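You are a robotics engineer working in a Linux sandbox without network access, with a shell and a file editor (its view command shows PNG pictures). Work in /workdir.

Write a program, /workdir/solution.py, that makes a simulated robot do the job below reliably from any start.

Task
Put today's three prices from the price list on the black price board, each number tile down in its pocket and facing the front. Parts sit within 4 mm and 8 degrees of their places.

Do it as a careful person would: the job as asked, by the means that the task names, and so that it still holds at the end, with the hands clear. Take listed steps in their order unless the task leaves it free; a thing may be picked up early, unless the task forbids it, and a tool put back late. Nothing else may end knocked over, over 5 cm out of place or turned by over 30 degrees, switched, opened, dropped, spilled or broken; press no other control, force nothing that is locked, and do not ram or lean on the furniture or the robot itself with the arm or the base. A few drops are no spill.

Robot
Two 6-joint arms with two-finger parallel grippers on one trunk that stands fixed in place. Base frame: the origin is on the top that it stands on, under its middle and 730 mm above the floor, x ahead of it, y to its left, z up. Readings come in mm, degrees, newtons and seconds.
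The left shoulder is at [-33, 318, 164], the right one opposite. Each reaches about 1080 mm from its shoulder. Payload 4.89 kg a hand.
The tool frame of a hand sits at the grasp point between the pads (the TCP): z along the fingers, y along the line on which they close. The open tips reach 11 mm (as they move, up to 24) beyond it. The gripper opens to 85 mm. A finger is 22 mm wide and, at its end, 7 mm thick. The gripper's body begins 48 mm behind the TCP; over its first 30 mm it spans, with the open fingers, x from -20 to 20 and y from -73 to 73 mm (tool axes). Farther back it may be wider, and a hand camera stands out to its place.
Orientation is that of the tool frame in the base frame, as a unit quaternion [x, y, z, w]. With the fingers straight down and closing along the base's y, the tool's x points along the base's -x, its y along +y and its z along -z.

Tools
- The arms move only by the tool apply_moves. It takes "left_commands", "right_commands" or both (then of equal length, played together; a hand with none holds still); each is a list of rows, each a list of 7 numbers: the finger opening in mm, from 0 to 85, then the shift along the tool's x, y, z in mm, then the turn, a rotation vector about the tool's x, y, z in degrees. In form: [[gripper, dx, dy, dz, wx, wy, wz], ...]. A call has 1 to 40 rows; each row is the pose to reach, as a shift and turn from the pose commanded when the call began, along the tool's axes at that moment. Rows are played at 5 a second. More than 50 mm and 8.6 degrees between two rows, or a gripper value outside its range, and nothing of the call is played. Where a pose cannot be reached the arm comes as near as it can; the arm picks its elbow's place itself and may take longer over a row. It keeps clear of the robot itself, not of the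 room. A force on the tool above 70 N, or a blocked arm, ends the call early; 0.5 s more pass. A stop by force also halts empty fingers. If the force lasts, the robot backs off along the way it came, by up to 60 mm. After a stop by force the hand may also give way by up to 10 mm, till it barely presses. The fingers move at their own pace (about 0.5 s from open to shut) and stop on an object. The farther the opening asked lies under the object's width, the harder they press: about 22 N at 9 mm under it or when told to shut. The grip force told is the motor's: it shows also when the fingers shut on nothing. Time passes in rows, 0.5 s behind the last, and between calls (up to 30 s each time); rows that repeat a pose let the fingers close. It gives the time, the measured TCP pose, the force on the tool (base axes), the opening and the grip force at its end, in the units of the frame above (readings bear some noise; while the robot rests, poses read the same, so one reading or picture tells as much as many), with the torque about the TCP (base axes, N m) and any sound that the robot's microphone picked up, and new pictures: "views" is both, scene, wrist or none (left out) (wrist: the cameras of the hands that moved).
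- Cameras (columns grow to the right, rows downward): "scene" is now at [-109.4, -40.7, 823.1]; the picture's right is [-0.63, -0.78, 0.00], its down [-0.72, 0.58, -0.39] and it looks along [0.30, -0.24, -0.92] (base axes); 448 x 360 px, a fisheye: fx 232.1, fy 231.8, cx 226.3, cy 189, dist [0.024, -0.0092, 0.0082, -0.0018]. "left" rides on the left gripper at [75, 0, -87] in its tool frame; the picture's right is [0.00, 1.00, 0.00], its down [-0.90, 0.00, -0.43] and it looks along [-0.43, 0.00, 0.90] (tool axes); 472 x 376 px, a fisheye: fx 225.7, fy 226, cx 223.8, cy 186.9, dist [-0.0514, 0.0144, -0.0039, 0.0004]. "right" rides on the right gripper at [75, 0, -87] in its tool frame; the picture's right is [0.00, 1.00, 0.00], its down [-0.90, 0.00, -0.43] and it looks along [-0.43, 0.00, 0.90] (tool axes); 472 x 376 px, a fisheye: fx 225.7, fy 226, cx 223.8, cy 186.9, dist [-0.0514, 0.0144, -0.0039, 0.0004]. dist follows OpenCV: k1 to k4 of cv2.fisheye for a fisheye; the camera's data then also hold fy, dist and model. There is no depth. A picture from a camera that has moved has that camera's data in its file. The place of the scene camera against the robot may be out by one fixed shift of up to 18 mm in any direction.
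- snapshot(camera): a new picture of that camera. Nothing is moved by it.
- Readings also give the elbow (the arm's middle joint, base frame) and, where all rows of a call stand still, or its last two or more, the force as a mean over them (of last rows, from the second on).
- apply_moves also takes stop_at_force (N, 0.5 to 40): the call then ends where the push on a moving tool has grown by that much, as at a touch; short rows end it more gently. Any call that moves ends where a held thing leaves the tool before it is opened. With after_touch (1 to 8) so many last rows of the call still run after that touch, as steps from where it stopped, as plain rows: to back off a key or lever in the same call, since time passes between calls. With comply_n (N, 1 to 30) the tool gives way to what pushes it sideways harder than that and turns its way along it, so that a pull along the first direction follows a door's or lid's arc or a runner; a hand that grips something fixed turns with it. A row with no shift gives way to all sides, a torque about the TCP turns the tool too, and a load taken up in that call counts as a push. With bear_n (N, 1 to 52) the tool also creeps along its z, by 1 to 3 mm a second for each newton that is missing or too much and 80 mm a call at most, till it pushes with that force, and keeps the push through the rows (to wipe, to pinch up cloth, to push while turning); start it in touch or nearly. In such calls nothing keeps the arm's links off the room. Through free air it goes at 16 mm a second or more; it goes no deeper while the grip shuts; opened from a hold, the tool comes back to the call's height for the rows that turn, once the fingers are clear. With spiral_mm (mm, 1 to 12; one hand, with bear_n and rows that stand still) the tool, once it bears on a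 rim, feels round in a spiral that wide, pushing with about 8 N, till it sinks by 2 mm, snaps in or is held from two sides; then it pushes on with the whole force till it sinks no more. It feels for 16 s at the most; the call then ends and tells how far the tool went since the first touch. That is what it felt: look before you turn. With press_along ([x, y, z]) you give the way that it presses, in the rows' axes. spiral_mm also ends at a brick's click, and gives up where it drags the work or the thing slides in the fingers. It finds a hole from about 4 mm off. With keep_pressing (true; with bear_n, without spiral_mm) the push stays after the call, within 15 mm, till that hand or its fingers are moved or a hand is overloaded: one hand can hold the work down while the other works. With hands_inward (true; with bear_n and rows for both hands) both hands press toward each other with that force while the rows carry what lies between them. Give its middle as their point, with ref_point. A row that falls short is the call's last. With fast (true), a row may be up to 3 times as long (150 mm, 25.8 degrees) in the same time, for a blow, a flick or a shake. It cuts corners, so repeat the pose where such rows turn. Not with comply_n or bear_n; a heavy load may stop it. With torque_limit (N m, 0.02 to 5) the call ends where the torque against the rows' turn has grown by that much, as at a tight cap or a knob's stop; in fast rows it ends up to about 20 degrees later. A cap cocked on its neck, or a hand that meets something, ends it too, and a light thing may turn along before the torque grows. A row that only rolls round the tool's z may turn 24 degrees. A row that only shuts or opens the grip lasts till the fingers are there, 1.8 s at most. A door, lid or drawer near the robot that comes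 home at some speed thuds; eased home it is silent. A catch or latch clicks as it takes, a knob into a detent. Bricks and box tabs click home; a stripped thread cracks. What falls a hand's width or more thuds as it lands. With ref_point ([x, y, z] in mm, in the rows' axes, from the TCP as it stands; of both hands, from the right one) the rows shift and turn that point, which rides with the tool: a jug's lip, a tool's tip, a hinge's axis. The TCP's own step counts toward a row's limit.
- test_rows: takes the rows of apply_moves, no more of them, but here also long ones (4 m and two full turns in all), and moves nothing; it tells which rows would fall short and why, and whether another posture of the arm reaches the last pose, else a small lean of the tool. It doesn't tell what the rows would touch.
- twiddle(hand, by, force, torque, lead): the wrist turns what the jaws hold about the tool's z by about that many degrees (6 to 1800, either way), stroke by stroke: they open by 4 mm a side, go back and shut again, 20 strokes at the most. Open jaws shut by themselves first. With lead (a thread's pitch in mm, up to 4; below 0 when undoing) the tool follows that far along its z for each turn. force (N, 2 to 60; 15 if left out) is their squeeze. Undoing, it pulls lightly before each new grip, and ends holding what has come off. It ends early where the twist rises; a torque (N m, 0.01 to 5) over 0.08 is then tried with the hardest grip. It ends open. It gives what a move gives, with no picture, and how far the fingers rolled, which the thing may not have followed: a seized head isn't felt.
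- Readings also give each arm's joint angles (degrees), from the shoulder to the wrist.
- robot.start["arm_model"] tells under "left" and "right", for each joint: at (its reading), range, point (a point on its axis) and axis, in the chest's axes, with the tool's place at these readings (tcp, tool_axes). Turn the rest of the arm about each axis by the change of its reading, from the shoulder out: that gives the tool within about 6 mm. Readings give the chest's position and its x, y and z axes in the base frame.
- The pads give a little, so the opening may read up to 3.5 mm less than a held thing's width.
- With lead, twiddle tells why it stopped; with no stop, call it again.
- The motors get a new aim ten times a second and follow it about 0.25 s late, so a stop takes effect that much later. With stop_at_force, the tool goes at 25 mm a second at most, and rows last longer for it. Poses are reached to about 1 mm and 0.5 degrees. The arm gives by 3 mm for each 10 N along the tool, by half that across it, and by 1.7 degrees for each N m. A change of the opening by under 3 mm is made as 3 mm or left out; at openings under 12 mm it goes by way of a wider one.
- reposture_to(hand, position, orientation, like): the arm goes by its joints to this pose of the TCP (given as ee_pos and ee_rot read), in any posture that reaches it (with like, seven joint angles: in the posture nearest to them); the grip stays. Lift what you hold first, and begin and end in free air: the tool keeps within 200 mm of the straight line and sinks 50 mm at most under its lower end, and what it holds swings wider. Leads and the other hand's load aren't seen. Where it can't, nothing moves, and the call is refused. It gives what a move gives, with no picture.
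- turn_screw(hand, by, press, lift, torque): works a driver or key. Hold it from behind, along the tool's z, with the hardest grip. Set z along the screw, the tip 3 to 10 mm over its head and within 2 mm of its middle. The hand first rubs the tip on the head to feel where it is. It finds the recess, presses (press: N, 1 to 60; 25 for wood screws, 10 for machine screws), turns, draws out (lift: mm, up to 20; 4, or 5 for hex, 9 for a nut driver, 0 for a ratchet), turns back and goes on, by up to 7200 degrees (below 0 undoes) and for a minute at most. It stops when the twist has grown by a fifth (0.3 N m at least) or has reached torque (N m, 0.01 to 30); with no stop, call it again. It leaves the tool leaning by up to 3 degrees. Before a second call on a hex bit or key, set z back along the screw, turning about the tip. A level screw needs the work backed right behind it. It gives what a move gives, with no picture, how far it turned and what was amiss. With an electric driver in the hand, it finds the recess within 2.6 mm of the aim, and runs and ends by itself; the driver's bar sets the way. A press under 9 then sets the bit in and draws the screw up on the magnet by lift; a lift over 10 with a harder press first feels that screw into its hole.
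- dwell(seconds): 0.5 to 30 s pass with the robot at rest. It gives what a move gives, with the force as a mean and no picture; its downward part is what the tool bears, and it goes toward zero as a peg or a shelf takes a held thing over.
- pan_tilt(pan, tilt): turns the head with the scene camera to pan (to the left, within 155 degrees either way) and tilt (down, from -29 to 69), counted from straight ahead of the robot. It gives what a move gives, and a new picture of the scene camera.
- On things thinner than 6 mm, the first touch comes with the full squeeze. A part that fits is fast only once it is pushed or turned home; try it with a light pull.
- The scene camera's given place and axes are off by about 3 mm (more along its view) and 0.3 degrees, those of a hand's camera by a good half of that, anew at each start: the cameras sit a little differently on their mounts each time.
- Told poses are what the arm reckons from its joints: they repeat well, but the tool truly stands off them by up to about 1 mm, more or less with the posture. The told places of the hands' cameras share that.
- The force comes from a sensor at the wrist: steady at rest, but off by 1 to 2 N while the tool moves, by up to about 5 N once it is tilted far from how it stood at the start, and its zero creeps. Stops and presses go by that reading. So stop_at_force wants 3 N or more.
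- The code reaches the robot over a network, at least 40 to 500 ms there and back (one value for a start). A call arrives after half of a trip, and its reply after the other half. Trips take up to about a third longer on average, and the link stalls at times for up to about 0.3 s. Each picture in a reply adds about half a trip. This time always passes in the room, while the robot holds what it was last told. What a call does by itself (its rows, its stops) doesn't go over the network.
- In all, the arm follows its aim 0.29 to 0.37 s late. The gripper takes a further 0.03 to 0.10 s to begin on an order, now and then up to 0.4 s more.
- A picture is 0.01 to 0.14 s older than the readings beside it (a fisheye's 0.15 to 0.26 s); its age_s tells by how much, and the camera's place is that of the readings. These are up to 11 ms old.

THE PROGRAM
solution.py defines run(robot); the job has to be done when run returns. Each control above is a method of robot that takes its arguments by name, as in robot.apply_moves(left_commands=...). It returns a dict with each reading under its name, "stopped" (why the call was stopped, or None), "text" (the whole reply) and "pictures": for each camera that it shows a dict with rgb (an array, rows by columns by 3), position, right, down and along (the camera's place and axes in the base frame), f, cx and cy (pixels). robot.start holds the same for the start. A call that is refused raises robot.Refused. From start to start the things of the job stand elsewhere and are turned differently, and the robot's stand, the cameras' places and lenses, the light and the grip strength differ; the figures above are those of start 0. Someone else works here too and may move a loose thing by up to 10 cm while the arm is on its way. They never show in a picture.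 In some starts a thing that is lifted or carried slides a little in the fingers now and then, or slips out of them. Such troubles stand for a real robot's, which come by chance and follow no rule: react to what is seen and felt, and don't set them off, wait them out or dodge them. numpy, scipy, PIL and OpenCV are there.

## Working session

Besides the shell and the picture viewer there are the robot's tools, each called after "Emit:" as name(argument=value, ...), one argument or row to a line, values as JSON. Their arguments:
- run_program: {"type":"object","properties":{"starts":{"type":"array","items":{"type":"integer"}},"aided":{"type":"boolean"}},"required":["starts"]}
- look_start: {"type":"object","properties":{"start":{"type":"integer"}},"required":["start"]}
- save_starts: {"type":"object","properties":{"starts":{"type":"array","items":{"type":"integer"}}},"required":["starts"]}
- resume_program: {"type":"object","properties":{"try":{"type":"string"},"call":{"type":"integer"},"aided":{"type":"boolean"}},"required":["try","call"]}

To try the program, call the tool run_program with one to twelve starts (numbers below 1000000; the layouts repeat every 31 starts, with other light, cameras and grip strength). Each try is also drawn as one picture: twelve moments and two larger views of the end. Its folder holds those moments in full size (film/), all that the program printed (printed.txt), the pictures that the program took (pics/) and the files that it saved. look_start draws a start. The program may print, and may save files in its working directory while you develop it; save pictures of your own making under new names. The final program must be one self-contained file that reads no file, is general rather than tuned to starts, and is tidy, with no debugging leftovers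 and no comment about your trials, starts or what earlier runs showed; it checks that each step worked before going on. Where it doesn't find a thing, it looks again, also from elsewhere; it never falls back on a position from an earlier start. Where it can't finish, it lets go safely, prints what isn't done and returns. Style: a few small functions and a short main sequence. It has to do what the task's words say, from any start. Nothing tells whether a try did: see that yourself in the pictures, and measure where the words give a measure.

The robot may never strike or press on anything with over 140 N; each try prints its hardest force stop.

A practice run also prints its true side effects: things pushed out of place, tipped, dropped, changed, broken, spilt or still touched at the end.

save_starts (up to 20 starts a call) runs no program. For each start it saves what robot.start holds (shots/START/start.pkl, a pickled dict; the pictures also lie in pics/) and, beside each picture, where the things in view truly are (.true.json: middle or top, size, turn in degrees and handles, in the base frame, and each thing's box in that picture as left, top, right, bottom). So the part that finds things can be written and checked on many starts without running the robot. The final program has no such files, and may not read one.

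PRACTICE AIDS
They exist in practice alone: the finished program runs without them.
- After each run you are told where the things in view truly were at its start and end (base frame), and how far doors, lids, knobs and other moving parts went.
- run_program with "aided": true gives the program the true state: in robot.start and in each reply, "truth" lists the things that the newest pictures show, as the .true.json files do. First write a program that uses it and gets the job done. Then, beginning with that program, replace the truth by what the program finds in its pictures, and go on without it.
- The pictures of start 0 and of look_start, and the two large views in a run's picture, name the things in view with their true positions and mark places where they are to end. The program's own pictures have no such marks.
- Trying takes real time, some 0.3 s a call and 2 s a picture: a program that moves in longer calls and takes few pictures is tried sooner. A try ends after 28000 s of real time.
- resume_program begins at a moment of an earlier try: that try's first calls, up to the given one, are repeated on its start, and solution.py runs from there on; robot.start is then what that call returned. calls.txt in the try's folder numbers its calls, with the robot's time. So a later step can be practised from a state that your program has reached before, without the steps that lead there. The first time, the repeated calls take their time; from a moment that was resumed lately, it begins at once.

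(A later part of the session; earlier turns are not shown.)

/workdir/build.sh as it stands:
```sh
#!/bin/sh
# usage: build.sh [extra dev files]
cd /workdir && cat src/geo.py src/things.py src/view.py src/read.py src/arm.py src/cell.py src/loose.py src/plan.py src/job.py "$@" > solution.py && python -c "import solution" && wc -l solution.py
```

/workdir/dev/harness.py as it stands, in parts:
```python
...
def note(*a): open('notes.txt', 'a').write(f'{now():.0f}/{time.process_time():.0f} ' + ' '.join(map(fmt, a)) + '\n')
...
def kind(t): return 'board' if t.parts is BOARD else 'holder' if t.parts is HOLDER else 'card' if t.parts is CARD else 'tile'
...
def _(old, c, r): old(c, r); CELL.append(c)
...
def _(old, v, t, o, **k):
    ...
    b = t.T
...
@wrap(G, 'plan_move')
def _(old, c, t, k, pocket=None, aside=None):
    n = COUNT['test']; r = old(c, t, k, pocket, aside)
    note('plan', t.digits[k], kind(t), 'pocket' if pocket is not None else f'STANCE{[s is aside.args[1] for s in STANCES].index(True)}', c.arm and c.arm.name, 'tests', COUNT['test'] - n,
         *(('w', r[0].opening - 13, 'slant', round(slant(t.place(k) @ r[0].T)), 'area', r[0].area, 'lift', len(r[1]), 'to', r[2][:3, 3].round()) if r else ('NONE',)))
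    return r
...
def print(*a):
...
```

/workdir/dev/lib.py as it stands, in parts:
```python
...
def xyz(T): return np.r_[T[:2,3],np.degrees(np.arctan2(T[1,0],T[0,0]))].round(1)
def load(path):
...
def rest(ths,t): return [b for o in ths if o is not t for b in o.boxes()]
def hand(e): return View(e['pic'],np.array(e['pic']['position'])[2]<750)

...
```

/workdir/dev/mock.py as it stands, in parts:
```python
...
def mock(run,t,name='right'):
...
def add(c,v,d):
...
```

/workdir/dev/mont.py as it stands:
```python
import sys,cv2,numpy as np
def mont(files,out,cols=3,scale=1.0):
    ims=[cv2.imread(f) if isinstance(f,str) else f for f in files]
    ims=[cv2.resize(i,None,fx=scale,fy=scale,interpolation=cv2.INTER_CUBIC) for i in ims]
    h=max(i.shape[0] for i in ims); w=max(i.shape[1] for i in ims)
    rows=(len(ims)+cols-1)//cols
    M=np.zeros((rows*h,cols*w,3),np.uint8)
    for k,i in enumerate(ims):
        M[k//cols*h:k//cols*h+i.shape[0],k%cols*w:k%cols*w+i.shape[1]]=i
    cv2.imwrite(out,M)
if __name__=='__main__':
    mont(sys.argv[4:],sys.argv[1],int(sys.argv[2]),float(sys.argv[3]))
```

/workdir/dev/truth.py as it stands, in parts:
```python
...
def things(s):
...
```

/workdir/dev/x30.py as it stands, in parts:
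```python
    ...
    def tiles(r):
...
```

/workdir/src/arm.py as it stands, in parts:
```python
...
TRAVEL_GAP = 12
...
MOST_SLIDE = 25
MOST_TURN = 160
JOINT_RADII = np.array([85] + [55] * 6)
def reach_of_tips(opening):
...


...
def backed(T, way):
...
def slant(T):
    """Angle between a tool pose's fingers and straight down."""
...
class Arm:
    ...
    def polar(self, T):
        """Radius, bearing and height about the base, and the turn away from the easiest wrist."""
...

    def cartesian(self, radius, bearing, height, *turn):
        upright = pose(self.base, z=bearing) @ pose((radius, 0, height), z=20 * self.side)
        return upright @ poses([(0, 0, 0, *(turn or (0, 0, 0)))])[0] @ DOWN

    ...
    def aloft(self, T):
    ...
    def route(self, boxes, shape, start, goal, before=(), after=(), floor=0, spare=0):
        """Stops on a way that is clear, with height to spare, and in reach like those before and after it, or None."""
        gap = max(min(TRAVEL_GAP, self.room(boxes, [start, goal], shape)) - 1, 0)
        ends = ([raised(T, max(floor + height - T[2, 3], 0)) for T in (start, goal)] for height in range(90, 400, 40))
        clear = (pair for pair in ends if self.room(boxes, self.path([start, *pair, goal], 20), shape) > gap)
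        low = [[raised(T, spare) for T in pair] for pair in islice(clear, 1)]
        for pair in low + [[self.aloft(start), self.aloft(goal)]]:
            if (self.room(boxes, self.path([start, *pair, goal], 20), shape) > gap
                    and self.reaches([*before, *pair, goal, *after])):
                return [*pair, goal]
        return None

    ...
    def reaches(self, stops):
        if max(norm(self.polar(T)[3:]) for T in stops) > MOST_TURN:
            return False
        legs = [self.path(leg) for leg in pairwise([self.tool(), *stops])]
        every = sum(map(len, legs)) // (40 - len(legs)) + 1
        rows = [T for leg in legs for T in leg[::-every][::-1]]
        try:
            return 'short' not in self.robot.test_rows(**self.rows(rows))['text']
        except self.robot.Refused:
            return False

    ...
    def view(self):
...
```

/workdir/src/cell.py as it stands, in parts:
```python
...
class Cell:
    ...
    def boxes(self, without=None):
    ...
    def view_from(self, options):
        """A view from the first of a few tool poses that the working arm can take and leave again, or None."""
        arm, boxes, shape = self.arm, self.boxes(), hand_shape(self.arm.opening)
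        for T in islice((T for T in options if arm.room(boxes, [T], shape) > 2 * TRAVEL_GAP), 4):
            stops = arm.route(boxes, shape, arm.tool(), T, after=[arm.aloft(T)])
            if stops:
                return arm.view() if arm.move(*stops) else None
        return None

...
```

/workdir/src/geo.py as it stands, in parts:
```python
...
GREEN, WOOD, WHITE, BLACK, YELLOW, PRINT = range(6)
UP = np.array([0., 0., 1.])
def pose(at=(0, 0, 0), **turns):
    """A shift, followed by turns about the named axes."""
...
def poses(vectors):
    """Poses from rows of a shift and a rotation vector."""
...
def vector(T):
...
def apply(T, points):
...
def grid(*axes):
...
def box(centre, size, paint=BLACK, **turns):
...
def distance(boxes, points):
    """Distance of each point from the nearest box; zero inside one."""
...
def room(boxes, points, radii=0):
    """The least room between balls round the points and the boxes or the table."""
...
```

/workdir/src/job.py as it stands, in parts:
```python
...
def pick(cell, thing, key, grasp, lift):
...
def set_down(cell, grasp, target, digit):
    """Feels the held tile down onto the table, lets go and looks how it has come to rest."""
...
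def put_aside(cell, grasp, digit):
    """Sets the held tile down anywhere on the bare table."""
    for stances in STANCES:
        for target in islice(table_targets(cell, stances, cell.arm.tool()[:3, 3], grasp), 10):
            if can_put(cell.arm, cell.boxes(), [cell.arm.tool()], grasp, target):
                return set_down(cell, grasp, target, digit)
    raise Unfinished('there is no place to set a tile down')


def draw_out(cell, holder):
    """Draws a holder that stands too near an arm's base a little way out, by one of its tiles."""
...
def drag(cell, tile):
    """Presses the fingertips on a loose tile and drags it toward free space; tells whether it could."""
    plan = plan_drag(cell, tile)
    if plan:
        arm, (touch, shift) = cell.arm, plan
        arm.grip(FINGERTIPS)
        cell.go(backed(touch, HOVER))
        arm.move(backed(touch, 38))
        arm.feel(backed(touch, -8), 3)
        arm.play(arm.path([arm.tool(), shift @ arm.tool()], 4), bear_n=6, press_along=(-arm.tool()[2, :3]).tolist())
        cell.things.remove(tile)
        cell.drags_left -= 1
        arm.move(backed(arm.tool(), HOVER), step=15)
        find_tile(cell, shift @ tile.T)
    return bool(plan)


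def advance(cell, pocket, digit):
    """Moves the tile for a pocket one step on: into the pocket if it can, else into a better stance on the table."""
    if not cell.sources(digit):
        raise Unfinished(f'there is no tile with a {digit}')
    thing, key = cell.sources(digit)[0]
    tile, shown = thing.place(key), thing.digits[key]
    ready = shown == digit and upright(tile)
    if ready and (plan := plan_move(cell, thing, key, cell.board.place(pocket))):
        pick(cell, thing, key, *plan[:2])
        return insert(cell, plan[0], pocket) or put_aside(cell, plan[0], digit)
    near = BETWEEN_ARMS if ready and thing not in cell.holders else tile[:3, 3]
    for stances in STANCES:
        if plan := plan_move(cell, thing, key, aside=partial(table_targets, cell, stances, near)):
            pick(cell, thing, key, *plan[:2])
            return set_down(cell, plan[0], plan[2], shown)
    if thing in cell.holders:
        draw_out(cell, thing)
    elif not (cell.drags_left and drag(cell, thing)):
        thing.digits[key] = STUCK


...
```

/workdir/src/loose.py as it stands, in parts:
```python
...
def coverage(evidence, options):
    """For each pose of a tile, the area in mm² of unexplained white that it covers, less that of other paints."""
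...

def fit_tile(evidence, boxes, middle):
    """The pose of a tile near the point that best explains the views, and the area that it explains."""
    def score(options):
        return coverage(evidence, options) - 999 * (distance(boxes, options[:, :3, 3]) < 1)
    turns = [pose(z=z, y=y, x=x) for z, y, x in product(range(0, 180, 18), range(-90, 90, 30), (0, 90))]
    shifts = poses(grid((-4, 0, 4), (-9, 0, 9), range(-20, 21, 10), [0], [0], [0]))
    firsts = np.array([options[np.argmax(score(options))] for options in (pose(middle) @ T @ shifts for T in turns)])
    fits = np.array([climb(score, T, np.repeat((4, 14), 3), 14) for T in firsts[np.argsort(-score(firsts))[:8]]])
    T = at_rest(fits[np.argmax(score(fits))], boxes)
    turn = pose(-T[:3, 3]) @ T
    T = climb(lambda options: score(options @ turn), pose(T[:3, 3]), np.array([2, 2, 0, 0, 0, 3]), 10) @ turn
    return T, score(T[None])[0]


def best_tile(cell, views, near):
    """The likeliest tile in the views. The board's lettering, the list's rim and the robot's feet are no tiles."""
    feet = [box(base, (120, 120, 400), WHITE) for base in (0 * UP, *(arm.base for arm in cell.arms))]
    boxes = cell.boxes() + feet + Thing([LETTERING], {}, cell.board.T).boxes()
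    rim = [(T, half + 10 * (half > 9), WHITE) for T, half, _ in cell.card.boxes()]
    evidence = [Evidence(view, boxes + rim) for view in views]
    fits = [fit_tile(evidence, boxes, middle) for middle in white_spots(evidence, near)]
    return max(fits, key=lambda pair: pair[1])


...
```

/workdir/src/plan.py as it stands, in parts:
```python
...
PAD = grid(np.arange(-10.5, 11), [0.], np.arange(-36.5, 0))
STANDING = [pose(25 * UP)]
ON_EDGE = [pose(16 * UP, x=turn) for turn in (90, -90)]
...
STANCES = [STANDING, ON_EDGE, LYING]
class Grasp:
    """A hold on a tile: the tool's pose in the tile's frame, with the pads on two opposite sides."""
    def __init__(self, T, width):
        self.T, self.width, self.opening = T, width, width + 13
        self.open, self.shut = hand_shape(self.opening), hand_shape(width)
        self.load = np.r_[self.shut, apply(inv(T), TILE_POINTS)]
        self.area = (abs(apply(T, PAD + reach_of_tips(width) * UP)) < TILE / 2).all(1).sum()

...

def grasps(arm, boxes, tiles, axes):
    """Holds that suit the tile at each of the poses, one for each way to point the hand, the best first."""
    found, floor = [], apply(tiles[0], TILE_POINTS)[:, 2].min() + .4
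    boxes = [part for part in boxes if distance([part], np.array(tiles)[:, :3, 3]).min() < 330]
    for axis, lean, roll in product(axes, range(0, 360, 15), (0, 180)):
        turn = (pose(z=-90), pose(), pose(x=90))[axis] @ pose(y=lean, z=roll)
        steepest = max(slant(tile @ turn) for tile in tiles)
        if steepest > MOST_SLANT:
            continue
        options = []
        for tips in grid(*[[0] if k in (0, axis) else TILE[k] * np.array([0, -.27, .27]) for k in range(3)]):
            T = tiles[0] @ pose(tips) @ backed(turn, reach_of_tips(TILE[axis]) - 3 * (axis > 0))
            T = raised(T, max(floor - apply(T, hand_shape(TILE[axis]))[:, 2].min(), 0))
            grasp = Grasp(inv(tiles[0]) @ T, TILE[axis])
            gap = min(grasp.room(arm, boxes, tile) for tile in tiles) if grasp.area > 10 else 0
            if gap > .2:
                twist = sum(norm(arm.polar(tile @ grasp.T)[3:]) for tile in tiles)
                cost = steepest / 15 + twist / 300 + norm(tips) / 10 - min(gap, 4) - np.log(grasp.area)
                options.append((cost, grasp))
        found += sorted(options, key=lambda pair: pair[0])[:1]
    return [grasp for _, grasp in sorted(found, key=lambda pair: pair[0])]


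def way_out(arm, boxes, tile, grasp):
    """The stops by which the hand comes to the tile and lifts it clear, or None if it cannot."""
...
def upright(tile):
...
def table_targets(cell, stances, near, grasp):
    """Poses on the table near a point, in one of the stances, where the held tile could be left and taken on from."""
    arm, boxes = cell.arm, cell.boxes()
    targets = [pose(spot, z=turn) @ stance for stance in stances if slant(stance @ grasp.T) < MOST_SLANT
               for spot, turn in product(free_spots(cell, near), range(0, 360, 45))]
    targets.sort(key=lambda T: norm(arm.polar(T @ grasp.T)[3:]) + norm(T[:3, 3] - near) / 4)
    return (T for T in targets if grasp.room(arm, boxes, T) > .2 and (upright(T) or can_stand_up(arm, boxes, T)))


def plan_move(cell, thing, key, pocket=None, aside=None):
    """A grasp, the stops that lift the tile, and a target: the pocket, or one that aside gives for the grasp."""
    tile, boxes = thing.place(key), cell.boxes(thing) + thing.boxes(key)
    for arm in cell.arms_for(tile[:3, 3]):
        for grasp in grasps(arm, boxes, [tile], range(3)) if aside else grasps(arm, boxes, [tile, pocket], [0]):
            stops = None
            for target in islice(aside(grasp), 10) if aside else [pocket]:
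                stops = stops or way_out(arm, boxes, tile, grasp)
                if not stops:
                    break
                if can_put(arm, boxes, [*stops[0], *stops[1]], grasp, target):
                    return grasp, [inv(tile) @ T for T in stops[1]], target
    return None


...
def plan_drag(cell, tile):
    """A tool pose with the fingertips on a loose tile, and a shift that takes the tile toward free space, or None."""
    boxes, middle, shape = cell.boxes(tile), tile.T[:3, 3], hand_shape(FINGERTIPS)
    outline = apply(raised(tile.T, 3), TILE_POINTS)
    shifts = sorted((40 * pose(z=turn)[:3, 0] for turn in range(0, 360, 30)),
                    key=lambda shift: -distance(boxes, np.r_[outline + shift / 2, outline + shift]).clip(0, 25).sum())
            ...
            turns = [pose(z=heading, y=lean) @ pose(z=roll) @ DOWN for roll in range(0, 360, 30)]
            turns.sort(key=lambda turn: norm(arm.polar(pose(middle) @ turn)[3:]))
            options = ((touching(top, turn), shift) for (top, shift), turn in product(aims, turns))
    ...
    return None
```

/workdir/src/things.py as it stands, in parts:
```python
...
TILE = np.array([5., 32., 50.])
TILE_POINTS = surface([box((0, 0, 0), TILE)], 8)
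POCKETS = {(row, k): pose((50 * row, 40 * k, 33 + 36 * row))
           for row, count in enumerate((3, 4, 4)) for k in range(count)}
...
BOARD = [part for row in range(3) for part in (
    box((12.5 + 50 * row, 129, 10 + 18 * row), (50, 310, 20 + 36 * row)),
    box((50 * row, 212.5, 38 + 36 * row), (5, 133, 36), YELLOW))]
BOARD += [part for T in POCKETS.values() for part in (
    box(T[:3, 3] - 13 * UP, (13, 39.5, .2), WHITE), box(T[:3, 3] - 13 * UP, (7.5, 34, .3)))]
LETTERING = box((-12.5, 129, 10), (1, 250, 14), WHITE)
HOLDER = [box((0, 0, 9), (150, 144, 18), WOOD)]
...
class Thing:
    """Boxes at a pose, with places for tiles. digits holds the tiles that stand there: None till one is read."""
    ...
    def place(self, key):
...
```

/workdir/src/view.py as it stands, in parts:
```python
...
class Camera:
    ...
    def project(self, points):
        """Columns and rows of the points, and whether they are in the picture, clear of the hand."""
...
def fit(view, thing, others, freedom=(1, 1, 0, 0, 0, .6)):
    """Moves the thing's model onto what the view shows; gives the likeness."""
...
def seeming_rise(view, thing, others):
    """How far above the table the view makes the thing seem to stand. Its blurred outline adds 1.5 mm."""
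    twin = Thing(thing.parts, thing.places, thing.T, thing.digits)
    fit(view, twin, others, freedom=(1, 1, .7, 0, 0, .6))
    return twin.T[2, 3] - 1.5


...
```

```bash
cd /workdir && python - <<'E'
def sub(f,a,b,n=1):
    s=open(f).read(); assert s.count(a)==n,(f,a,s.count(a)); open(f,'w').write(s.replace(a,b))
sub('src/arm.py','''        if max(norm(self.polar(T)[3:]) for T in stops) > MOST_TURN:
            return False
''','')
sub('src/arm.py','MOST_TURN = 160','MOST_TWIST = 160')
sub('src/arm.py','''    def cartesian(self''','''    def twist(self, T):
        return norm(self.polar(T)[3:])

    def cartesian(self''')
sub('src/arm.py','''        gap = max(min(TRAVEL_GAP''','''        if any(self.twist(T) > MOST_TWIST for T in after):
            return None
        gap = max(min(TRAVEL_GAP''')
sub('src/cell.py','after=[arm.aloft(T)])','after=[T, arm.aloft(T)])')
sub('src/plan.py','norm(arm.polar(tile @ grasp.T)[3:])','arm.twist(tile @ grasp.T)')
sub('src/plan.py','norm(arm.polar(T @ grasp.T)[3:])','arm.twist(T @ grasp.T)')
sub('src/plan.py','norm(arm.polar(pose(middle) @ turn)[3:])','arm.twist(pose(middle) @ turn)')
E
grep -n "polar(" src/*.py | cut -c1-140; dev/k.sh 024_start275 150 | tail -12; dev/k.sh 024_start250 150 | tail -14
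```

```text
src/arm.py:64:    def polar(self, T):
src/arm.py:71:        return norm(self.polar(T)[3:])
src/arm.py:103:        radius, bearing, height, _, _, roll = self.polar(T)
src/cell.py:76:        aimed, now = pose(eye, z=np.degrees(np.arctan2(y, x))), arm.polar(arm.tool())
src/cell.py:80:        return self.view_from(sorted(options, key=lambda T: 2 * slant(T) + norm((arm.polar(T) - now)[3:])))
src/cell.py:107:        shots = [(T, view) for T in sorted(options, key=lambda T: arm.polar(T)[5])
684 NEW_WHITE None
805 4 tile STANCE2 left t1 NONE
816 DRAG [274 -55 33] False
816 SETBACK there is no tile with a 4
823 SETBACK there is no tile with a 4
845 FIT 74 5 [274 -55 35] [273 -56 35] [0.3 0.9 0.0] 427  TRUE {('four' 268 -58 38 159 90)}  turned [-0.3 0.9 -0.0] 4
865 NEW_WHITE None
985 4 tile STANCE2 left t1 NONE
996 DRAG [273 -56 35] False
996 SETBACK there is no tile with a 4
1003 SETBACK there is no tile with a 4

1092 SETBACK there is no tile with a 5
1124 FIT 69 5 [351 -386 15] [351 -386 16] [0 1 0] 441  TRUE {('five' 352 -385 16 -11 90)}  turned [0 -1 0] None
1165 NEW_WHITE None
1295 None tile STANCE2 left t2 NONE
1312 DRAG [351 -386 16] False
1312 SETBACK there is no tile with a 5
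1325 SETBACK there is no tile with a 5
1357 FIT 93 5 [351 -386 15] [351 -386 16] [0 1 0] 450  TRUE {('five' 352 -385 16 -11 90)}  turned [0 -1 -0] None
1396 NEW_WHITE None
1557 None tile STANCE2 left t2 NONE
1574 DRAG [351 -386 16] False
1574 SETBACK there is no tile with a 5
1587 SETBACK there is no tile with a 5
```

```bash
cd /workdir && cat > dev/y8.py <<'E'
exec(open('/workdir/dev/lib.py').read())
out=[]
for run,t in (('024_start275',845),('024_start250',1124)):
    L=[(e,th) for e,th in load(run) if e['tag']=='ring' and abs(e['t']-t)<3]
    print(run,[xyz(x.T).tolist() for x in L[0][1]])
    row=[]
    for e,th in L[:4]:
        v=hand(e); u,w,_=v.project(e['T'][None,:3,3]); 
        c=cv2.getRectSubPix(e['pic']['rgb'][...,::-1].copy(),(150,150),(float(u[0]),float(w[0])))
        row.append(cv2.resize(c,(330,330),interpolation=cv2.INTER_CUBIC))
    out.append(np.hstack(row))
cv2.imwrite('/workdir/view/x.png',np.vstack(out))
E
python dev/y8.py
```

```text
024_start275 [[236.4, -146.9, -0.3], [285.8, -298.2, -4.4], [150.0, 170.2, -19.7], [520.1, 27.1, -14.5]]
024_start250 [[236.5, -348.6, 0.0], [265.7, 45.6, -37.5], [310.8, -520.7, -30.4], [571.1, -280.7, -3.9]]
```

View /workdir/view/x.png

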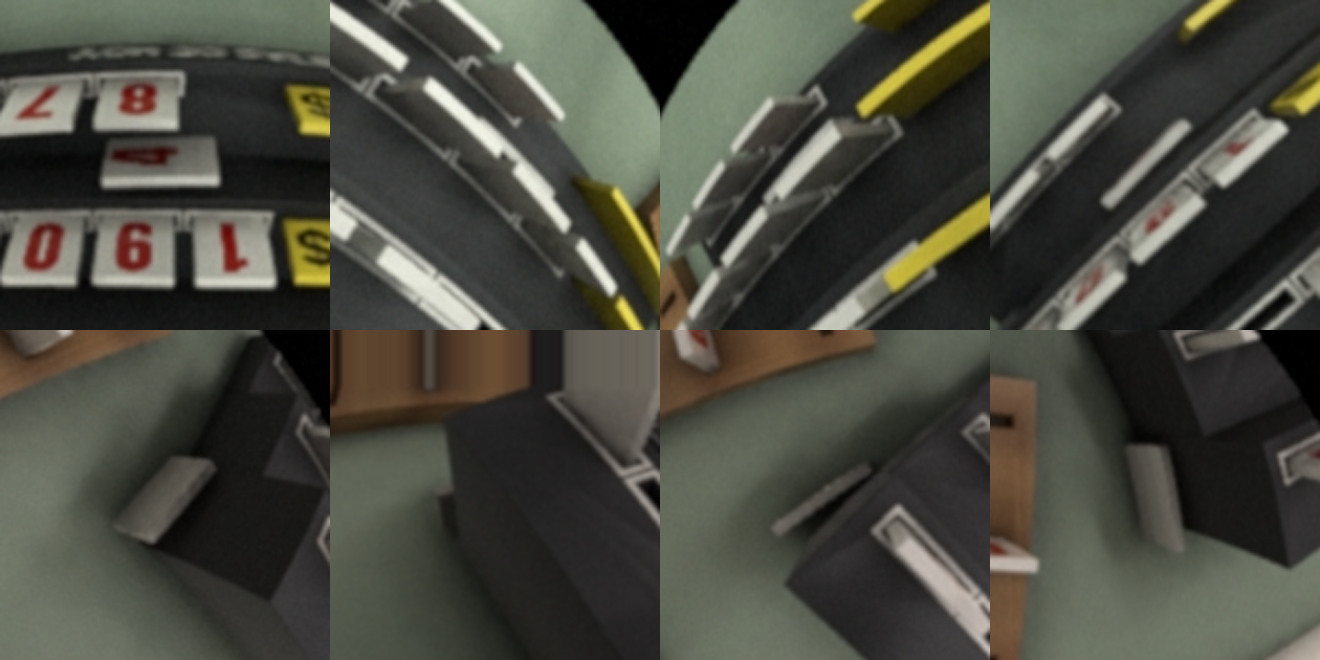

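```bash
cd /workdir && cat dev/w7.py | head -40; cat > dev/y9.py <<'E'
exec(open('/workdir/dev/mock.py').read())
for run,t,name in (('024_start275',845,'right'),('024_start250',1124,'right')):
    L=[(e,th) for e,th in load(run) if e['tag']=='ring' and abs(e['t']-t)<3]
    c=mock(run,t,name)
    T=L[0][0]['T']
    if len(sys.argv)>1: T,a=best_tile(c,[hand(e) for e,_ in L],L[0][0]['near']); print(vector(T).round(1),T[2,:3].round(2),a)
    tile=add(c,vector(T),4)
    for arm in c.arms:
        t0=time.process_time()
        g=grasps(arm,c.boxes(tile),[T],range(3))
        print(run,arm.name,[(x.width,round(slant(T@x.T)),x.area,round(x.room(arm,c.boxes(tile),T),1),bool(way_out(arm,c.boxes(tile),T,x))) for x in g],round(time.process_time()-t0,1))
E
export OMP_NUM_THREADS=1 OPENBLAS_NUM_THREADS=1; python dev/y9.py | sed 's/np.float64//g; s/np.int64//g'
```

```text
exec(open('/workdir/dev/mock.py').read())
import itertools
for run in sys.argv[1:]:
    L=list(load(run)); i=0; c=Cell(Fake())
    while i<len(L):
        if L[i][0]['tag']!='ring': i+=1; continue
        j=i
        while j<len(L) and L[j][0]['tag']=='ring' and L[j][0]['t']==L[i][0]['t']: j+=1
        e,ths=L[j-1]; c.things=ths+[Thing([],{0:pose()},T,d) for T,d in e['things'][4:]]; c.board=ths[0]; c.card=ths[3]
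        c.walls=[box((ths[0].T[0,3]+520,0,500),(100,3000,1000),WHITE)]
        odd=e.get('odd',()); old=e['T'][:3,3]
        if e['near'][2]>16 or norm((old-e['near'])[:2])>4:
            t=time.time(); T,a=best_tile(c,[hand(x[0]) for x in L[i:j]],e['near'])
            tr=min(odd,key=lambda o:norm(np.array(o[1:4])-T[:3,3])) if odd else None
            print(run[-3:],i,'err',tr and (T[:3,3]-tr[1:4]).round().tolist(),'old',tr and round(norm(old-tr[1:4])),'tilt',round(np.degrees(np.arccos(min(1,abs(T[2,2]))))),tr and tr[5],'area',round(a),f'{time.time()-t:.0f}s',flush=True)
        i=j
024_start275 left [] 0.7
024_start275 right [] 0.6
024_start250 left [] 0.6
024_start250 right [] 0.6
```

```bash
cd /workdir && python - <<'E'
def sub(f,a,b,n=1):
    s=open(f).read(); assert s.count(a)==n,(f,a,s.count(a)); open(f,'w').write(s.replace(a,b))
sub('src/plan.py','''grid(*[[0] if k in (0, axis) else TILE[k] * np.array([0, -.27, .27]) for k in range(3)]):''',
'''grid(*[[0] if k == axis else [0, -way, way] for k, way in enumerate((8, 8.6, 13.5))]):''')
sub('src/loose.py','''        return coverage(evidence, options) - 999 * (distance(boxes, options[:, :3, 3]) < 1)
''','''        inside = distance(boxes, apply(options, TILE_CORE).reshape(-1, 3)).reshape(len(options), -1) == 0
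        return coverage(evidence, options) - 999 * inside[:, 4] - 30 * inside.sum(1) * (abs(options[:, 2, 2]) < .95)
''')
sub('src/loose.py','''FLIPS =''','''TILE_CORE = grid([0], (-15, 0, 15), (-24, 0, 24))
FLIPS =''')
E
export OMP_NUM_THREADS=1 OPENBLAS_NUM_THREADS=1; python dev/y9.py | sed 's/np.float64//g; s/np.int64//g';  python dev/y9.py refit | sed 's/np.float64//g; s/np.int64//g'
```

```text
024_start275 left [] 0.9
024_start275 right [] 0.9
024_start250 left [((50.0), 15, (39), (2.2), True), ((50.0), 30, (35), (3.0), True), ((50.0), 30, (35), (3.0), True), ((50.0), 45, (17), (4.1), True), ((50.0), 15, (39), (1.3), True), ((50.0), 45, (17), (3.1), True)] 2.2
024_start250 right [((50.0), 15, (39), (2.2), True), ((50.0), 30, (35), (3.0), True), ((50.0), 30, (35), (3.0), True), ((50.0), 15, (39), (1.3), True), ((50.0), 45, (17), (4.1), True), ((50.0), 45, (17), (3.1), True)] 1.2
[270.4 -56.   36.   90.    2.8   2.8] [-0.  1. -0.] 391.89280152845885
024_start275 left [] 1.0
024_start275 right [] 1.0
[ 350.6 -386.    16.    73.2   62.8   62.8] [0. 1. 0.] 440.9770613619239
024_start250 left [((50.0), 15, (39), (2.8), True), ((50.0), 30, (35), (3.5), True), ((50.0), 30, (35), (3.5), True), ((50.0), 45, (17), (4.6), True), ((50.0), 15, (39), (1.3), True), ((50.0), 45, (17), (4.0), True)] 2.1
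024_start250 right [((50.0), 15, (39), (2.8), True), ((50.0), 30, (35), (3.5), True), ((50.0), 30, (35), (3.5), True), ((50.0), 15, (39), (1.3), True), ((50.0), 45, (17), (4.6), True), ((50.0), 45, (17), (4.0), True)] 1.1
```

```bash
cd /workdir && cat > dev/y10.py <<'E'
exec(open('/workdir/dev/mock.py').read())
run,t,name='024_start275',845,'right'
c=mock(run,t,name); T=poses([[270.4,-56.,36.,90.,2.8,2.8]])[0]; tile=add(c,vector(T),4); boxes=c.boxes(tile); arm=c.arms[0]
for lean in (60,75,90,105,120,240,255,270,285,300):
  for roll in (0,180):
    turn=pose(x=90)@pose(y=lean,z=roll)
    if slant(T@turn)>50: continue
    for tips in ([-8,0,0],[-8,8.6,0],[-10,0,0],[-10,8.6,0]):
        G=T@pose(tips)@backed(turn,reach_of_tips(50)-3); g=Grasp(inv(T)@G,50.)
        P=apply(G,g.open); d=distance(boxes,P)
        print(lean,roll,tips,g.area,round(g.room(arm,boxes,T),1),P[d.argmin()].round(),g.open[d.argmin()].round())
E
python dev/y10.py | head -24
```

```text
(no output)
```

```bash
cd /workdir && sed -i 's/for lean in (60.*/for lean in (0,15,345):/' dev/y10.py && python dev/y10.py | head -24
```

```text
0 0 [-8, 0, 0] 95 0.0 [275. -87.  41.] [11. 32. 13.]
0 0 [-8, 8.6, 0] 40 0.0 [275. -87.  49.] [11. 32. 13.]
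0 0 [-10, 0, 0] 57 0.0 [ 274. -101.   54.] [11. 46. -0.]
0 0 [-10, 8.6, 0] 30 0.0 [ 274. -101.   49.] [11. 46. 13.]
0 180 [-8, 0, 0] 95 0.0 [276. -94.  41.] [-11. -38.  13.]
0 180 [-8, 8.6, 0] 40 0.0 [276. -94.  49.] [-11. -38.  13.]
0 180 [-10, 0, 0] 57 0.0 [ 274. -101.   54.] [-11. -46.  -0.]
0 180 [-10, 8.6, 0] 30 0.0 [ 274. -101.   49.] [-11. -46.  13.]
15 0 [-8, 0, 0] 63 0.0 [275. -87.  39.] [11. 32. 18.]
15 0 [-8, 8.6, 0] 39 0.0 [275. -87.  47.] [11. 32. 18.]
15 0 [-10, 0, 0] 30 0.4 [273. -94.  39.] [11. 38. 18.]
15 0 [-10, 8.6, 0] 24 0.4 [273. -94.  47.] [11. 38. 18.]
15 180 [-8, 0, 0] 63 0.0 [274. -94.  43.] [-11. -38.  13.]
15 180 [-8, 8.6, 0] 39 0.0 [274. -94.  52.] [-11. -38.  13.]
15 180 [-10, 0, 0] 30 0.4 [273. -94.  39.] [-11. -38.  18.]
15 180 [-10, 8.6, 0] 24 0.4 [273. -94.  47.] [-11. -38.  18.]
345 0 [-8, 0, 0] 106 0.0 [275. -10.  51.] [ 11. -46.  -0.]
345 0 [-8, 8.6, 0] 63 0.0 [276. -87.  46.] [11. 32. 13.]
345 0 [-10, 0, 0] 97 0.0 [274. -87.  38.] [11. 32. 13.]
345 0 [-10, 8.6, 0] 52 0.0 [274. -87.  46.] [11. 32. 13.]
345 180 [-8, 0, 0] 106 0.0 [277. -94.  38.] [-11. -38.  13.]
345 180 [-8, 8.6, 0] 63 0.0 [277. -94.  46.] [-11. -38.  13.]
345 180 [-10, 0, 0] 97 0.0 [275. -94.  38.] [-11. -38.  13.]
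345 180 [-10, 8.6, 0] 52 0.0 [275. -94.  46.] [-11. -38.  13.]
```

```bash
cd /workdir && python - <<'E'
def sub(f,a,b,n=1):
    s=open(f).read(); assert s.count(a)==n,(f,a,s.count(a)); open(f,'w').write(s.replace(a,b))
sub('src/plan.py','''        for tips in grid(*[[0] if k == axis else [0, -way, way] for k, way in enumerate((8, 8.6, 13.5))]):
            T = tiles[0] @ pose(tips) @ backed(turn, reach_of_tips(TILE[axis]) - 3 * (axis > 0))
''','''        aims = grid(*[[0] if k in (0, axis) else TILE[k] * np.array([0, -.27, .27]) for k in range(3)])
        for tips, dodge in product(aims, dodges):
            T = tiles[0] @ pose(tips) @ backed(turn, reach_of_tips(TILE[axis]) - 3 * (axis > 0)) @ dodge
''')
sub('src/plan.py','def grasps(arm, boxes, tiles, axes):','def grasps(arm, boxes, tiles, axes, dodges=CENTRED):')
sub('src/plan.py','''STANDING =''','''CENTRED = [pose()]
OFF_CENTRE = [pose((way, 0, 0), z=skew) for way in (-10, -7, 7, 10) for skew in (-5, 0, 5)]
STANDING =''')
sub('src/plan.py','''def plan_move(cell, thing, key, pocket=None, aside=None):''','''def plan_move(cell, thing, key, pocket=None, aside=None, dodges=CENTRED):''')
sub('src/plan.py','''        for grasp in grasps(arm, boxes, [tile], range(3)) if aside else grasps(arm, boxes, [tile, pocket], [0]):
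''','''        for grasp in grasps(arm, boxes, [tile], range(3), dodges) if aside else grasps(arm, boxes, [tile, pocket], [0]):
''')
sub('src/job.py','''def advance(cell''','''def restand(cell, thing, key, near, dodges):
    """Moves a tile to the bare table near a point, in the best stance that it can; tells whether it could."""
    digit = thing.digits[key]
    for stances in STANCES:
        if plan := plan_move(cell, thing, key, aside=partial(table_targets, cell, stances, near), dodges=dodges):
            pick(cell, thing, key, *plan[:2])
            set_down(cell, plan[0], plan[2], digit)
            return True
    return False


def advance(cell''')
sub('src/job.py','''    tile, shown = thing.place(key), thing.digits[key]
    ready = shown == digit and upright(tile)
''','''    tile = thing.place(key)
    ready = thing.digits[key] == digit and upright(tile)
''')
sub('src/job.py','''    for stances in STANCES:
        if plan := plan_move(cell, thing, key, aside=partial(table_targets, cell, stances, near)):
            pick(cell, thing, key, *plan[:2])
            return set_down(cell, plan[0], plan[2], shown)
    if thing in cell.holders:
        draw_out(cell, thing)
    elif not (cell.drags_left and drag(cell, thing)):
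''','''    if restand(cell, thing, key, near, CENTRED):
        return
    if thing in cell.holders:
        draw_out(cell, thing)
    elif not (drag(cell, thing) or restand(cell, thing, key, near, OFF_CENTRE)):
''')
sub('src/job.py','    plan = plan_drag(cell, tile)\n','    plan = cell.drags_left and plan_drag(cell, tile)\n')
sub('src/loose.py','''        inside = distance(boxes, apply(options, TILE_CORE).reshape(-1, 3)).reshape(len(options), -1) == 0
        return coverage(evidence, options) - 999 * inside[:, 4] - 30 * inside.sum(1) * (abs(options[:, 2, 2]) < .95)
''','''        gaps = distance(boxes, apply(options, TILE_CORE).reshape(-1, 3)).reshape(len(options), -1)
        overlap = np.maximum(TILE[0] / 2 - gaps, 0).sum(1) * (abs(options[:, 2, 2]) < .95)
        return coverage(evidence, options) - 999 * (gaps[:, 0] < 1) - 10 * overlap
''')
sub('src/loose.py','TILE_CORE = grid([0], (-15, 0, 15), (-24, 0, 24))','TILE_CORE = grid([0], (0, -13.5, 13.5), (0, -22.5, 22.5))')
sub('dev/harness.py','''def _(old, c, t, k, pocket=None, aside=None):
    n = COUNT['test']; r = old(c, t, k, pocket, aside)
    note('plan', t.digits[k], kind(t),''','''def _(old, c, t, k, pocket=None, aside=None, dodges=CENTRED):
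    n = COUNT['test']; r = old(c, t, k, pocket, aside, dodges)
    note('plan', t.digits[k], kind(t) + '!' * (dodges is not CENTRED),''')
sub('dev/y9.py','[T],range(3))','[T],range(3),OFF_CENTRE)')
E
export OMP_NUM_THREADS=1 OPENBLAS_NUM_THREADS=1; python dev/y9.py refit | sed 's/np.float64//g; s/np.int64//g' | cut -c1-330
(python dev/w7.py 024_start250 024_start252 024_start258 024_start259 024_start267 024_start273 > /tmp/a.txt &  python dev/w7.py 024_start274 024_start275 024_start276 024_start277 024_start278 > /tmp/b.txt; wait); cat /tmp/a.txt /tmp/b.txt | awk '{k=$0; sub(/^[0-9]* [0-9]* /,"",k); if(!(k in s)){s[k]=1; print}}' | grep -v "err \[-\?[01].0, -\?[01].0, -\?[01].0\] old [012] " | sed 's/\.0//g'
```

```text
[ 270.4  -56.    36.     3.8 -125.5 -125.5] [-0.  1.  0.] 391.1324745854083
024_start275 left [((50.0), 0, (57), (1.3), False), ((50.0), 0, (57), (1.1), False), ((50.0), 15, (35), (1.6), False), ((50.0), 15, (35), (1.6), False)] 7.2
024_start275 right [((50.0), 0, (57), (1.3), False), ((50.0), 0, (57), (1.1), False), ((50.0), 15, (35), (1.6), False), ((50.0), 15, (35), (1.6), False)] 7.5
[ 350.6 -385.8   16.    73.4   62.4   62.4] [ 0.  1. -0.] 440.98588771089965
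024_start250 left [((50.0), 30, (57), (3.0), True), ((50.0), 30, (57), (3.0), True), ((50.0), 15, (36), (0.8), True), ((50.0), 45, (28), (3.8), True), ((50.0), 15, (52), (0.4), True)] 7.9
024_start250 right [((50.0), 30, (57), (3.0), True), ((50.0), 30, (57), (3.0), True), ((50.0), 15, (36), (0.8), True), ((50.0), 45, (28), (3.8), True), ((50.0), 15, (52), (0.4), True)] 7.2
250 25 err [-2, -0, -0] old 2 tilt 90 90 area 1402 8s
252 25 err [1, 1, -2] old 3 tilt 90 90 area 302 8s
273 24 err [-1, 1, -3] old 3 tilt 90 90 area 690 7s
274 34 err [3, -2, -3] old 4 tilt 90 90 area 926 8s
274 39 err [2, -2, -3] old 4 tilt 90 90 area 735 8s
275 39 err [1, 1, -2] old 7 tilt 90 90 area 285 8s
275 46 err [2, 2, -2] old 8 tilt 90 90 area 393 8s
275 74 err [2, 2, -2] old 6 tilt 90 90 area 391 8s
276 23 err [0, 0, -2] old 2 tilt 90 90 area 448 8s
276 28 err [-0, 0, -2] old 2 tilt 90 90 area 363 8s
276 52 err [2, -1, -0] old 2 tilt 90 90 area 1207 8s
277 28 err [-2, -11, -4] old 3 tilt 18 62 area 163 8s
```

```bash
cd /workdir && python - <<'E'
def sub(f,a,b,n=1):
    s=open(f).read(); assert s.count(a)==n,(f,a,s.count(a)); open(f,'w').write(s.replace(a,b))
sub('src/loose.py','''        gaps = distance(boxes, apply(options, TILE_CORE).reshape(-1, 3)).reshape(len(options), -1)
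        overlap = np.maximum(TILE[0] / 2 - gaps, 0).sum(1) * (abs(options[:, 2, 2]) < .95)
        return coverage(evidence, options) - 999 * (gaps[:, 0] < 1) - 10 * overlap
''','''        gaps = distance(steps, apply(options, TILE_CORE).reshape(-1, 3)).reshape(len(options), -1)
        overlap = np.maximum(TILE[0] / 2 - gaps, 0).sum(1) * (abs(options[:, 2, 2]) < .95)
        return coverage(evidence, options) - 999 * (distance(boxes, options[:, :3, 3]) < 1) - 10 * overlap
    steps = [(T, half, paint) for T, half, paint in boxes if paint == BLACK]
''')
sub('src/loose.py','TILE_CORE = grid([0], (0, -13.5, 13.5), (0, -22.5, 22.5))','TILE_CORE = grid([0], (-13.5, 0, 13.5), (-22.5, 0, 22.5))')
E
cat > dev/y11.py <<'E'
exec(open('/workdir/dev/lib.py').read())
seen=set()
for run in sorted(glob.glob('/workdir/runs/02[124]_*')):
    for e,th in load(run.split('/')[-1]):
        for o in e.get('odd',()):
            p=apply(inv(th[0].T),np.array([o[1:4]]))[0]
            if -15<p[0]<140 and -28<p[1]<285 and o[5]>20 and (run,o[0],round(p[0]/8),round(p[1]/8)) not in seen:
                seen.add((run,o[0],round(p[0]/8),round(p[1]/8))); print(run[-3:],p.round(),o[4:],end='; ')
E
python dev/y11.py
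```

```text
173 [ 12. -12.  25.] (-10.0, 90); 174 [ 74. 197.  74.] (78.0, 90); 174 [ 75. 231.  74.] (-102.0, 90); 174 [ 76. 269.  74.] (-96.0, 90); 180 [50.  5. 70.] (-90.0, 60); 195 [ 20. -27.  25.] (-177.0, 90); 197 [116. 231. 110.] (86.0, 90); 252 [68. 56. 74.] (-89.0, 90); 273 [10. 34. 25.] (-86.0, 90); 274 [69. -6. 61.] (-1.0, 90); 275 [30. 90. 38.] (159.0, 90); 276 [25. -6. 38.] (166.0, 90); 277 [ 0. 35. 34.] (-90.0, 62); 
```

```bash
cd /workdir && cat > dev/y12.py <<'E'
exec(open('/workdir/dev/lib.py').read())
def board(top,label,rim):
    B=[part for row in range(3) for part in (box((12.5+50*row,129,top/2+18*row),(50,310,top+36*row)),box((50*row,212.5,(20+label)/2+36*row),(5,133,label-20),YELLOW))]
    return B+[part for T in POCKETS.values() for part in (box(T[:3,3]-(33-rim)*UP,(13,39.5,.2),WHITE),box(T[:3,3]-(33-rim)*UP,(7.5,34,.3)))]
V=[(20,56,20),(22,58,22),(22,56,22),(22,60,22)]
R=[]
for run in sorted(glob.glob('/workdir/runs/023_*'))[:8]:
    L=[(e,th) for e,th in load(run.split('/')[-1]) if e['tag']=='board'][:3]
    for e,th in L:
        v=hand(e); row=[]
        for m in V:
            t=Thing(board(*m),POCKETS,th[0].T); s=fit(v,t,rest(th,th[0]),freedom=(1,1,.7,0,0,.6)); row+=[s,t.T[2,3]]
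        R.append(row)
R=np.array(R); print(V); print(R.mean(0).round(3)); print(R.std(0).round(3))
E
OMP_NUM_THREADS=1 python dev/y12.py
```

```text
[(20, 56, 20), (22, 58, 22), (22, 56, 22), (22, 60, 22)]
[ 0.832  1.63   0.832 -0.315  0.832 -0.228  0.831 -0.509]
[0.025 1.571 0.025 1.691 0.025 1.553 0.025 1.763]
```

```bash
cd /workdir && python - <<'E'
def sub(f,a,b,n=1):
    s=open(f).read(); assert s.count(a)==n,(f,a,s.count(a)); open(f,'w').write(s.replace(a,b))
sub('src/things.py','''10 + 18 * row), (50, 310, 20 + 36 * row)),''','''11 + 18 * row), (50, 310, 22 + 36 * row)),''')
sub('src/things.py','38 + 36 * row), (5, 133, 36)','39 + 36 * row), (5, 133, 36)')
sub('src/things.py','- 13 * UP','- 11 * UP',2)
sub('src/things.py','(-12.5, 129, 10), (1, 250, 14)','(-12.5, 129, 11), (1, 250, 16)')
sub('src/view.py',''' seem to stand. Its blurred outline adds 1.5 mm."""''',''' seem to stand."""''')
sub('src/view.py','twin.T[2, 3] - 1.5','twin.T[2, 3]')
sub('src/things.py','''POCKETS = {''','''TILE_CORE = grid([0], (-13.5, 0, 13.5), (-22.5, -7.5, 7.5, 22.5))
POCKETS = {''')
sub('src/loose.py','''TILE_CORE = grid([0], (-13.5, 0, 13.5), (-22.5, 0, 22.5))
''','')
sub('src/plan.py','np.r_[self.shut, apply(inv(T), TILE_POINTS)]','np.r_[self.shut, apply(inv(T), TILE_CORE)]')
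sub('src/loose.py','- 10 * overlap','- 8 * overlap')
E
sed -i 's/if -15<p\[0\].*and o\[5\]>20 and/p=min((apply(inv(h.T),np.array([o[1:4]]))[0] for h in th[1:3]),key=norm)\n            if abs(p[:2]).max()<75 and o[5]>85 and/' dev/y11.py; python dev/y11.py; echo; export OMP_NUM_THREADS=1; python dev/y9.py refit | sed 's/np.float64//g; s/np.int64//g' | cut -c1-230; python dev/w7.py 024_start277 024_start274 | sed 's/\.0//g'
```

```text
180 [29. 14. 21.] (-138.0, 90); 180 [ 31. -16.  21.] (-165.0, 90); 180 [60. -8. 21.] (-171.0, 90); 180 [32. 62. 21.] (-42.0, 90); 274 [-56.  54.  21.] (5.0, 90); 
[269.7 -57.   38.   90.    3.4   3.4] [ 0.  1. -0.] 393.17969056072127
024_start275 left [((50.0), 0, (57), (3.1), True), ((50.0), 0, (57), (3.0), True), ((50.0), 15, (35), (2.7), True), ((50.0), 15, (35), (2.7), True)] 6.9
024_start275 right [((50.0), 0, (57), (3.1), True), ((50.0), 0, (57), (3.0), True), ((50.0), 15, (35), (2.7), True), ((50.0), 15, (35), (2.7), True)] 7.2
[ 350.6 -386.    16.    73.2   62.8   62.8] [0. 1. 0.] 440.9770613619239
024_start250 left [((50.0), 30, (57), (3.0), True), ((50.0), 30, (57), (3.0), True), ((50.0), 15, (83), (0.9), True), ((50.0), 45, (28), (4.0), True), ((50.0), 15, (83), (0.2), True)] 7.6
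024_start250 right [((50.0), 30, (57), (3.0), True), ((50.0), 30, (57), (3.0), True), ((50.0), 15, (83), (0.9), True), ((50.0), 15, (83), (0.2), True), ((50.0), 45, (28), (4.0), True)] 6.7
277 28 err [-2, -10, -5] old 3 tilt 18 62 area 147 8s
277 40 err [-0, 0, -0] old 1 tilt 90 90 area 1390 8s
274 26 err [0, -0, 1] old 1 tilt 0 0 area 417 8s
274 34 err [2, -1, -1] old 4 tilt 90 90 area 955 8s
274 39 err [1, -1, -1] old 4 tilt 90 90 area 746 8s
274 44 err [1, -0, -1] old 1 tilt 90 90 area 1227 7s
274 55 err [-0, 0, -0] old 1 tilt 90 90 area 1453 7s
274 73 err [1, -1, 1] old 1 tilt 0 0 area 418 7s
```

```bash
cd /workdir && python - <<'E'
def sub(f,a,b,n=1):
    s=open(f).read(); assert s.count(a)==n,(f,a,s.count(a)); open(f,'w').write(s.replace(a,b))
sub('src/loose.py','''def fit_tile(evidence, boxes, middle):
''','''def overlap(board, options):
    """For each pose of a tile, how much it would stick in the board elsewhere than in a pocket."""
    pockets = Thing([], POCKETS, board.T, dict.fromkeys(POCKETS)).boxes()
    gaps = distance(board.boxes(), apply(options, TILE_CORE).reshape(-1, 3)).reshape(len(options), -1)
    return np.maximum(TILE[0] / 2 - gaps, 0).sum(1) * (distance(pockets, options[:, :3, 3]) > 3)


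def fit_tile(evidence, board, boxes, middle):
''')
sub('src/loose.py','''        gaps = distance(steps, apply(options, TILE_CORE).reshape(-1, 3)).reshape(len(options), -1)
        overlap = np.maximum(TILE[0] / 2 - gaps, 0).sum(1) * (abs(options[:, 2, 2]) < .95)
        return coverage(evidence, options) - 999 * (distance(boxes, options[:, :3, 3]) < 1) - 8 * overlap
    steps = [(T, half, paint) for T, half, paint in boxes if paint == BLACK]
''','''        inside = distance(boxes, options[:, :3, 3]) < 1
        return coverage(evidence, options) - 999 * inside - 8 * overlap(board, options)
''')
sub('src/loose.py','fit_tile(evidence, boxes, middle) for','fit_tile(evidence, cell.board, boxes, middle) for')
E
export OMP_NUM_THREADS=1; python dev/y9.py refit | sed 's/np.float64//g; s/np.int64//g' | cut -c1-130;  (python dev/w7.py 024_start277 021_start180 022_start195 > /tmp/a.txt &  python dev/w7.py 024_start275 024_start276 021_start173 022_start197 > /tmp/b.txt; wait); cat /tmp/a.txt /tmp/b.txt | grep -v "err \[-\?[01].0, -\?[01].0, -\?[01].0\] old [0123] " | sed 's/\.0//g'
```

```text
[269.7 -57.   38.   90.    3.4   3.4] [ 0.  1. -0.] 393.17969056072127
024_start275 left [((50.0), 0, (57), (3.1), True), ((50.0), 0, (57), (3.0), True), ((50.0), 15, (35), (2.7), True), ((50.0), 15, (
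024_start275 right [((50.0), 0, (57), (3.1), True), ((50.0), 0, (57), (3.0), True), ((50.0), 15, (35), (2.7), True), ((50.0), 15, 
[ 350.6 -386.    16.    73.2   62.8   62.8] [0. 1. 0.] 440.9770613619239
024_start250 left [((50.0), 30, (57), (3.0), True), ((50.0), 30, (57), (3.0), True), ((50.0), 15, (83), (0.9), True), ((50.0), 45,
024_start250 right [((50.0), 30, (57), (3.0), True), ((50.0), 30, (57), (3.0), True), ((50.0), 15, (83), (0.9), True), ((50.0), 15
277 28 err [-2, 1, 1] old 3 tilt 63 62 area 168 8s
180 21 err [-1, 2, 3] old 4 tilt 58 60 area 225 8s
180 34 err [0, 3, 1] old 3 tilt 0 0 area 535 7s
180 40 err [1, 2, -1] old 2 tilt 90 90 area 1306 7s
180 46 err [0, 2, -1] old 2 tilt 90 90 area 1309 7s
180 51 err [2, 3, -1] old 3 tilt 90 90 area 1243 7s
180 56 err [1, 2, -0] old 2 tilt 90 90 area 1369 7s
195 32 err [-0, 2, 0] old 2 tilt 0 0 area 699 8s
195 40 err [1, -0, 2] old 1 tilt 90 90 area 1175 8s
275 39 err [1, 1, -0] old 7 tilt 90 90 area 291 8s
275 46 err [1, 2, -0] old 8 tilt 90 90 area 397 8s
275 74 err [2, 1, -0] old 6 tilt 90 90 area 393 8s
276 52 err [2, -1, -0] old 2 tilt 90 90 area 1205 8s
197 45 err [2, 0, -0] old 2 tilt 90 90 area 1461 6s
197 67 err [1, 2, -0] old 3 tilt 90 90 area 315 8s
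197 72 err [2, 1, -0] old 5 tilt 90 90 area 373 7s
```

```bash
cd /workdir && ./build.sh dev/harness.py && awk 'length>120' src/*.py
```

```text
1378 solution.py
```

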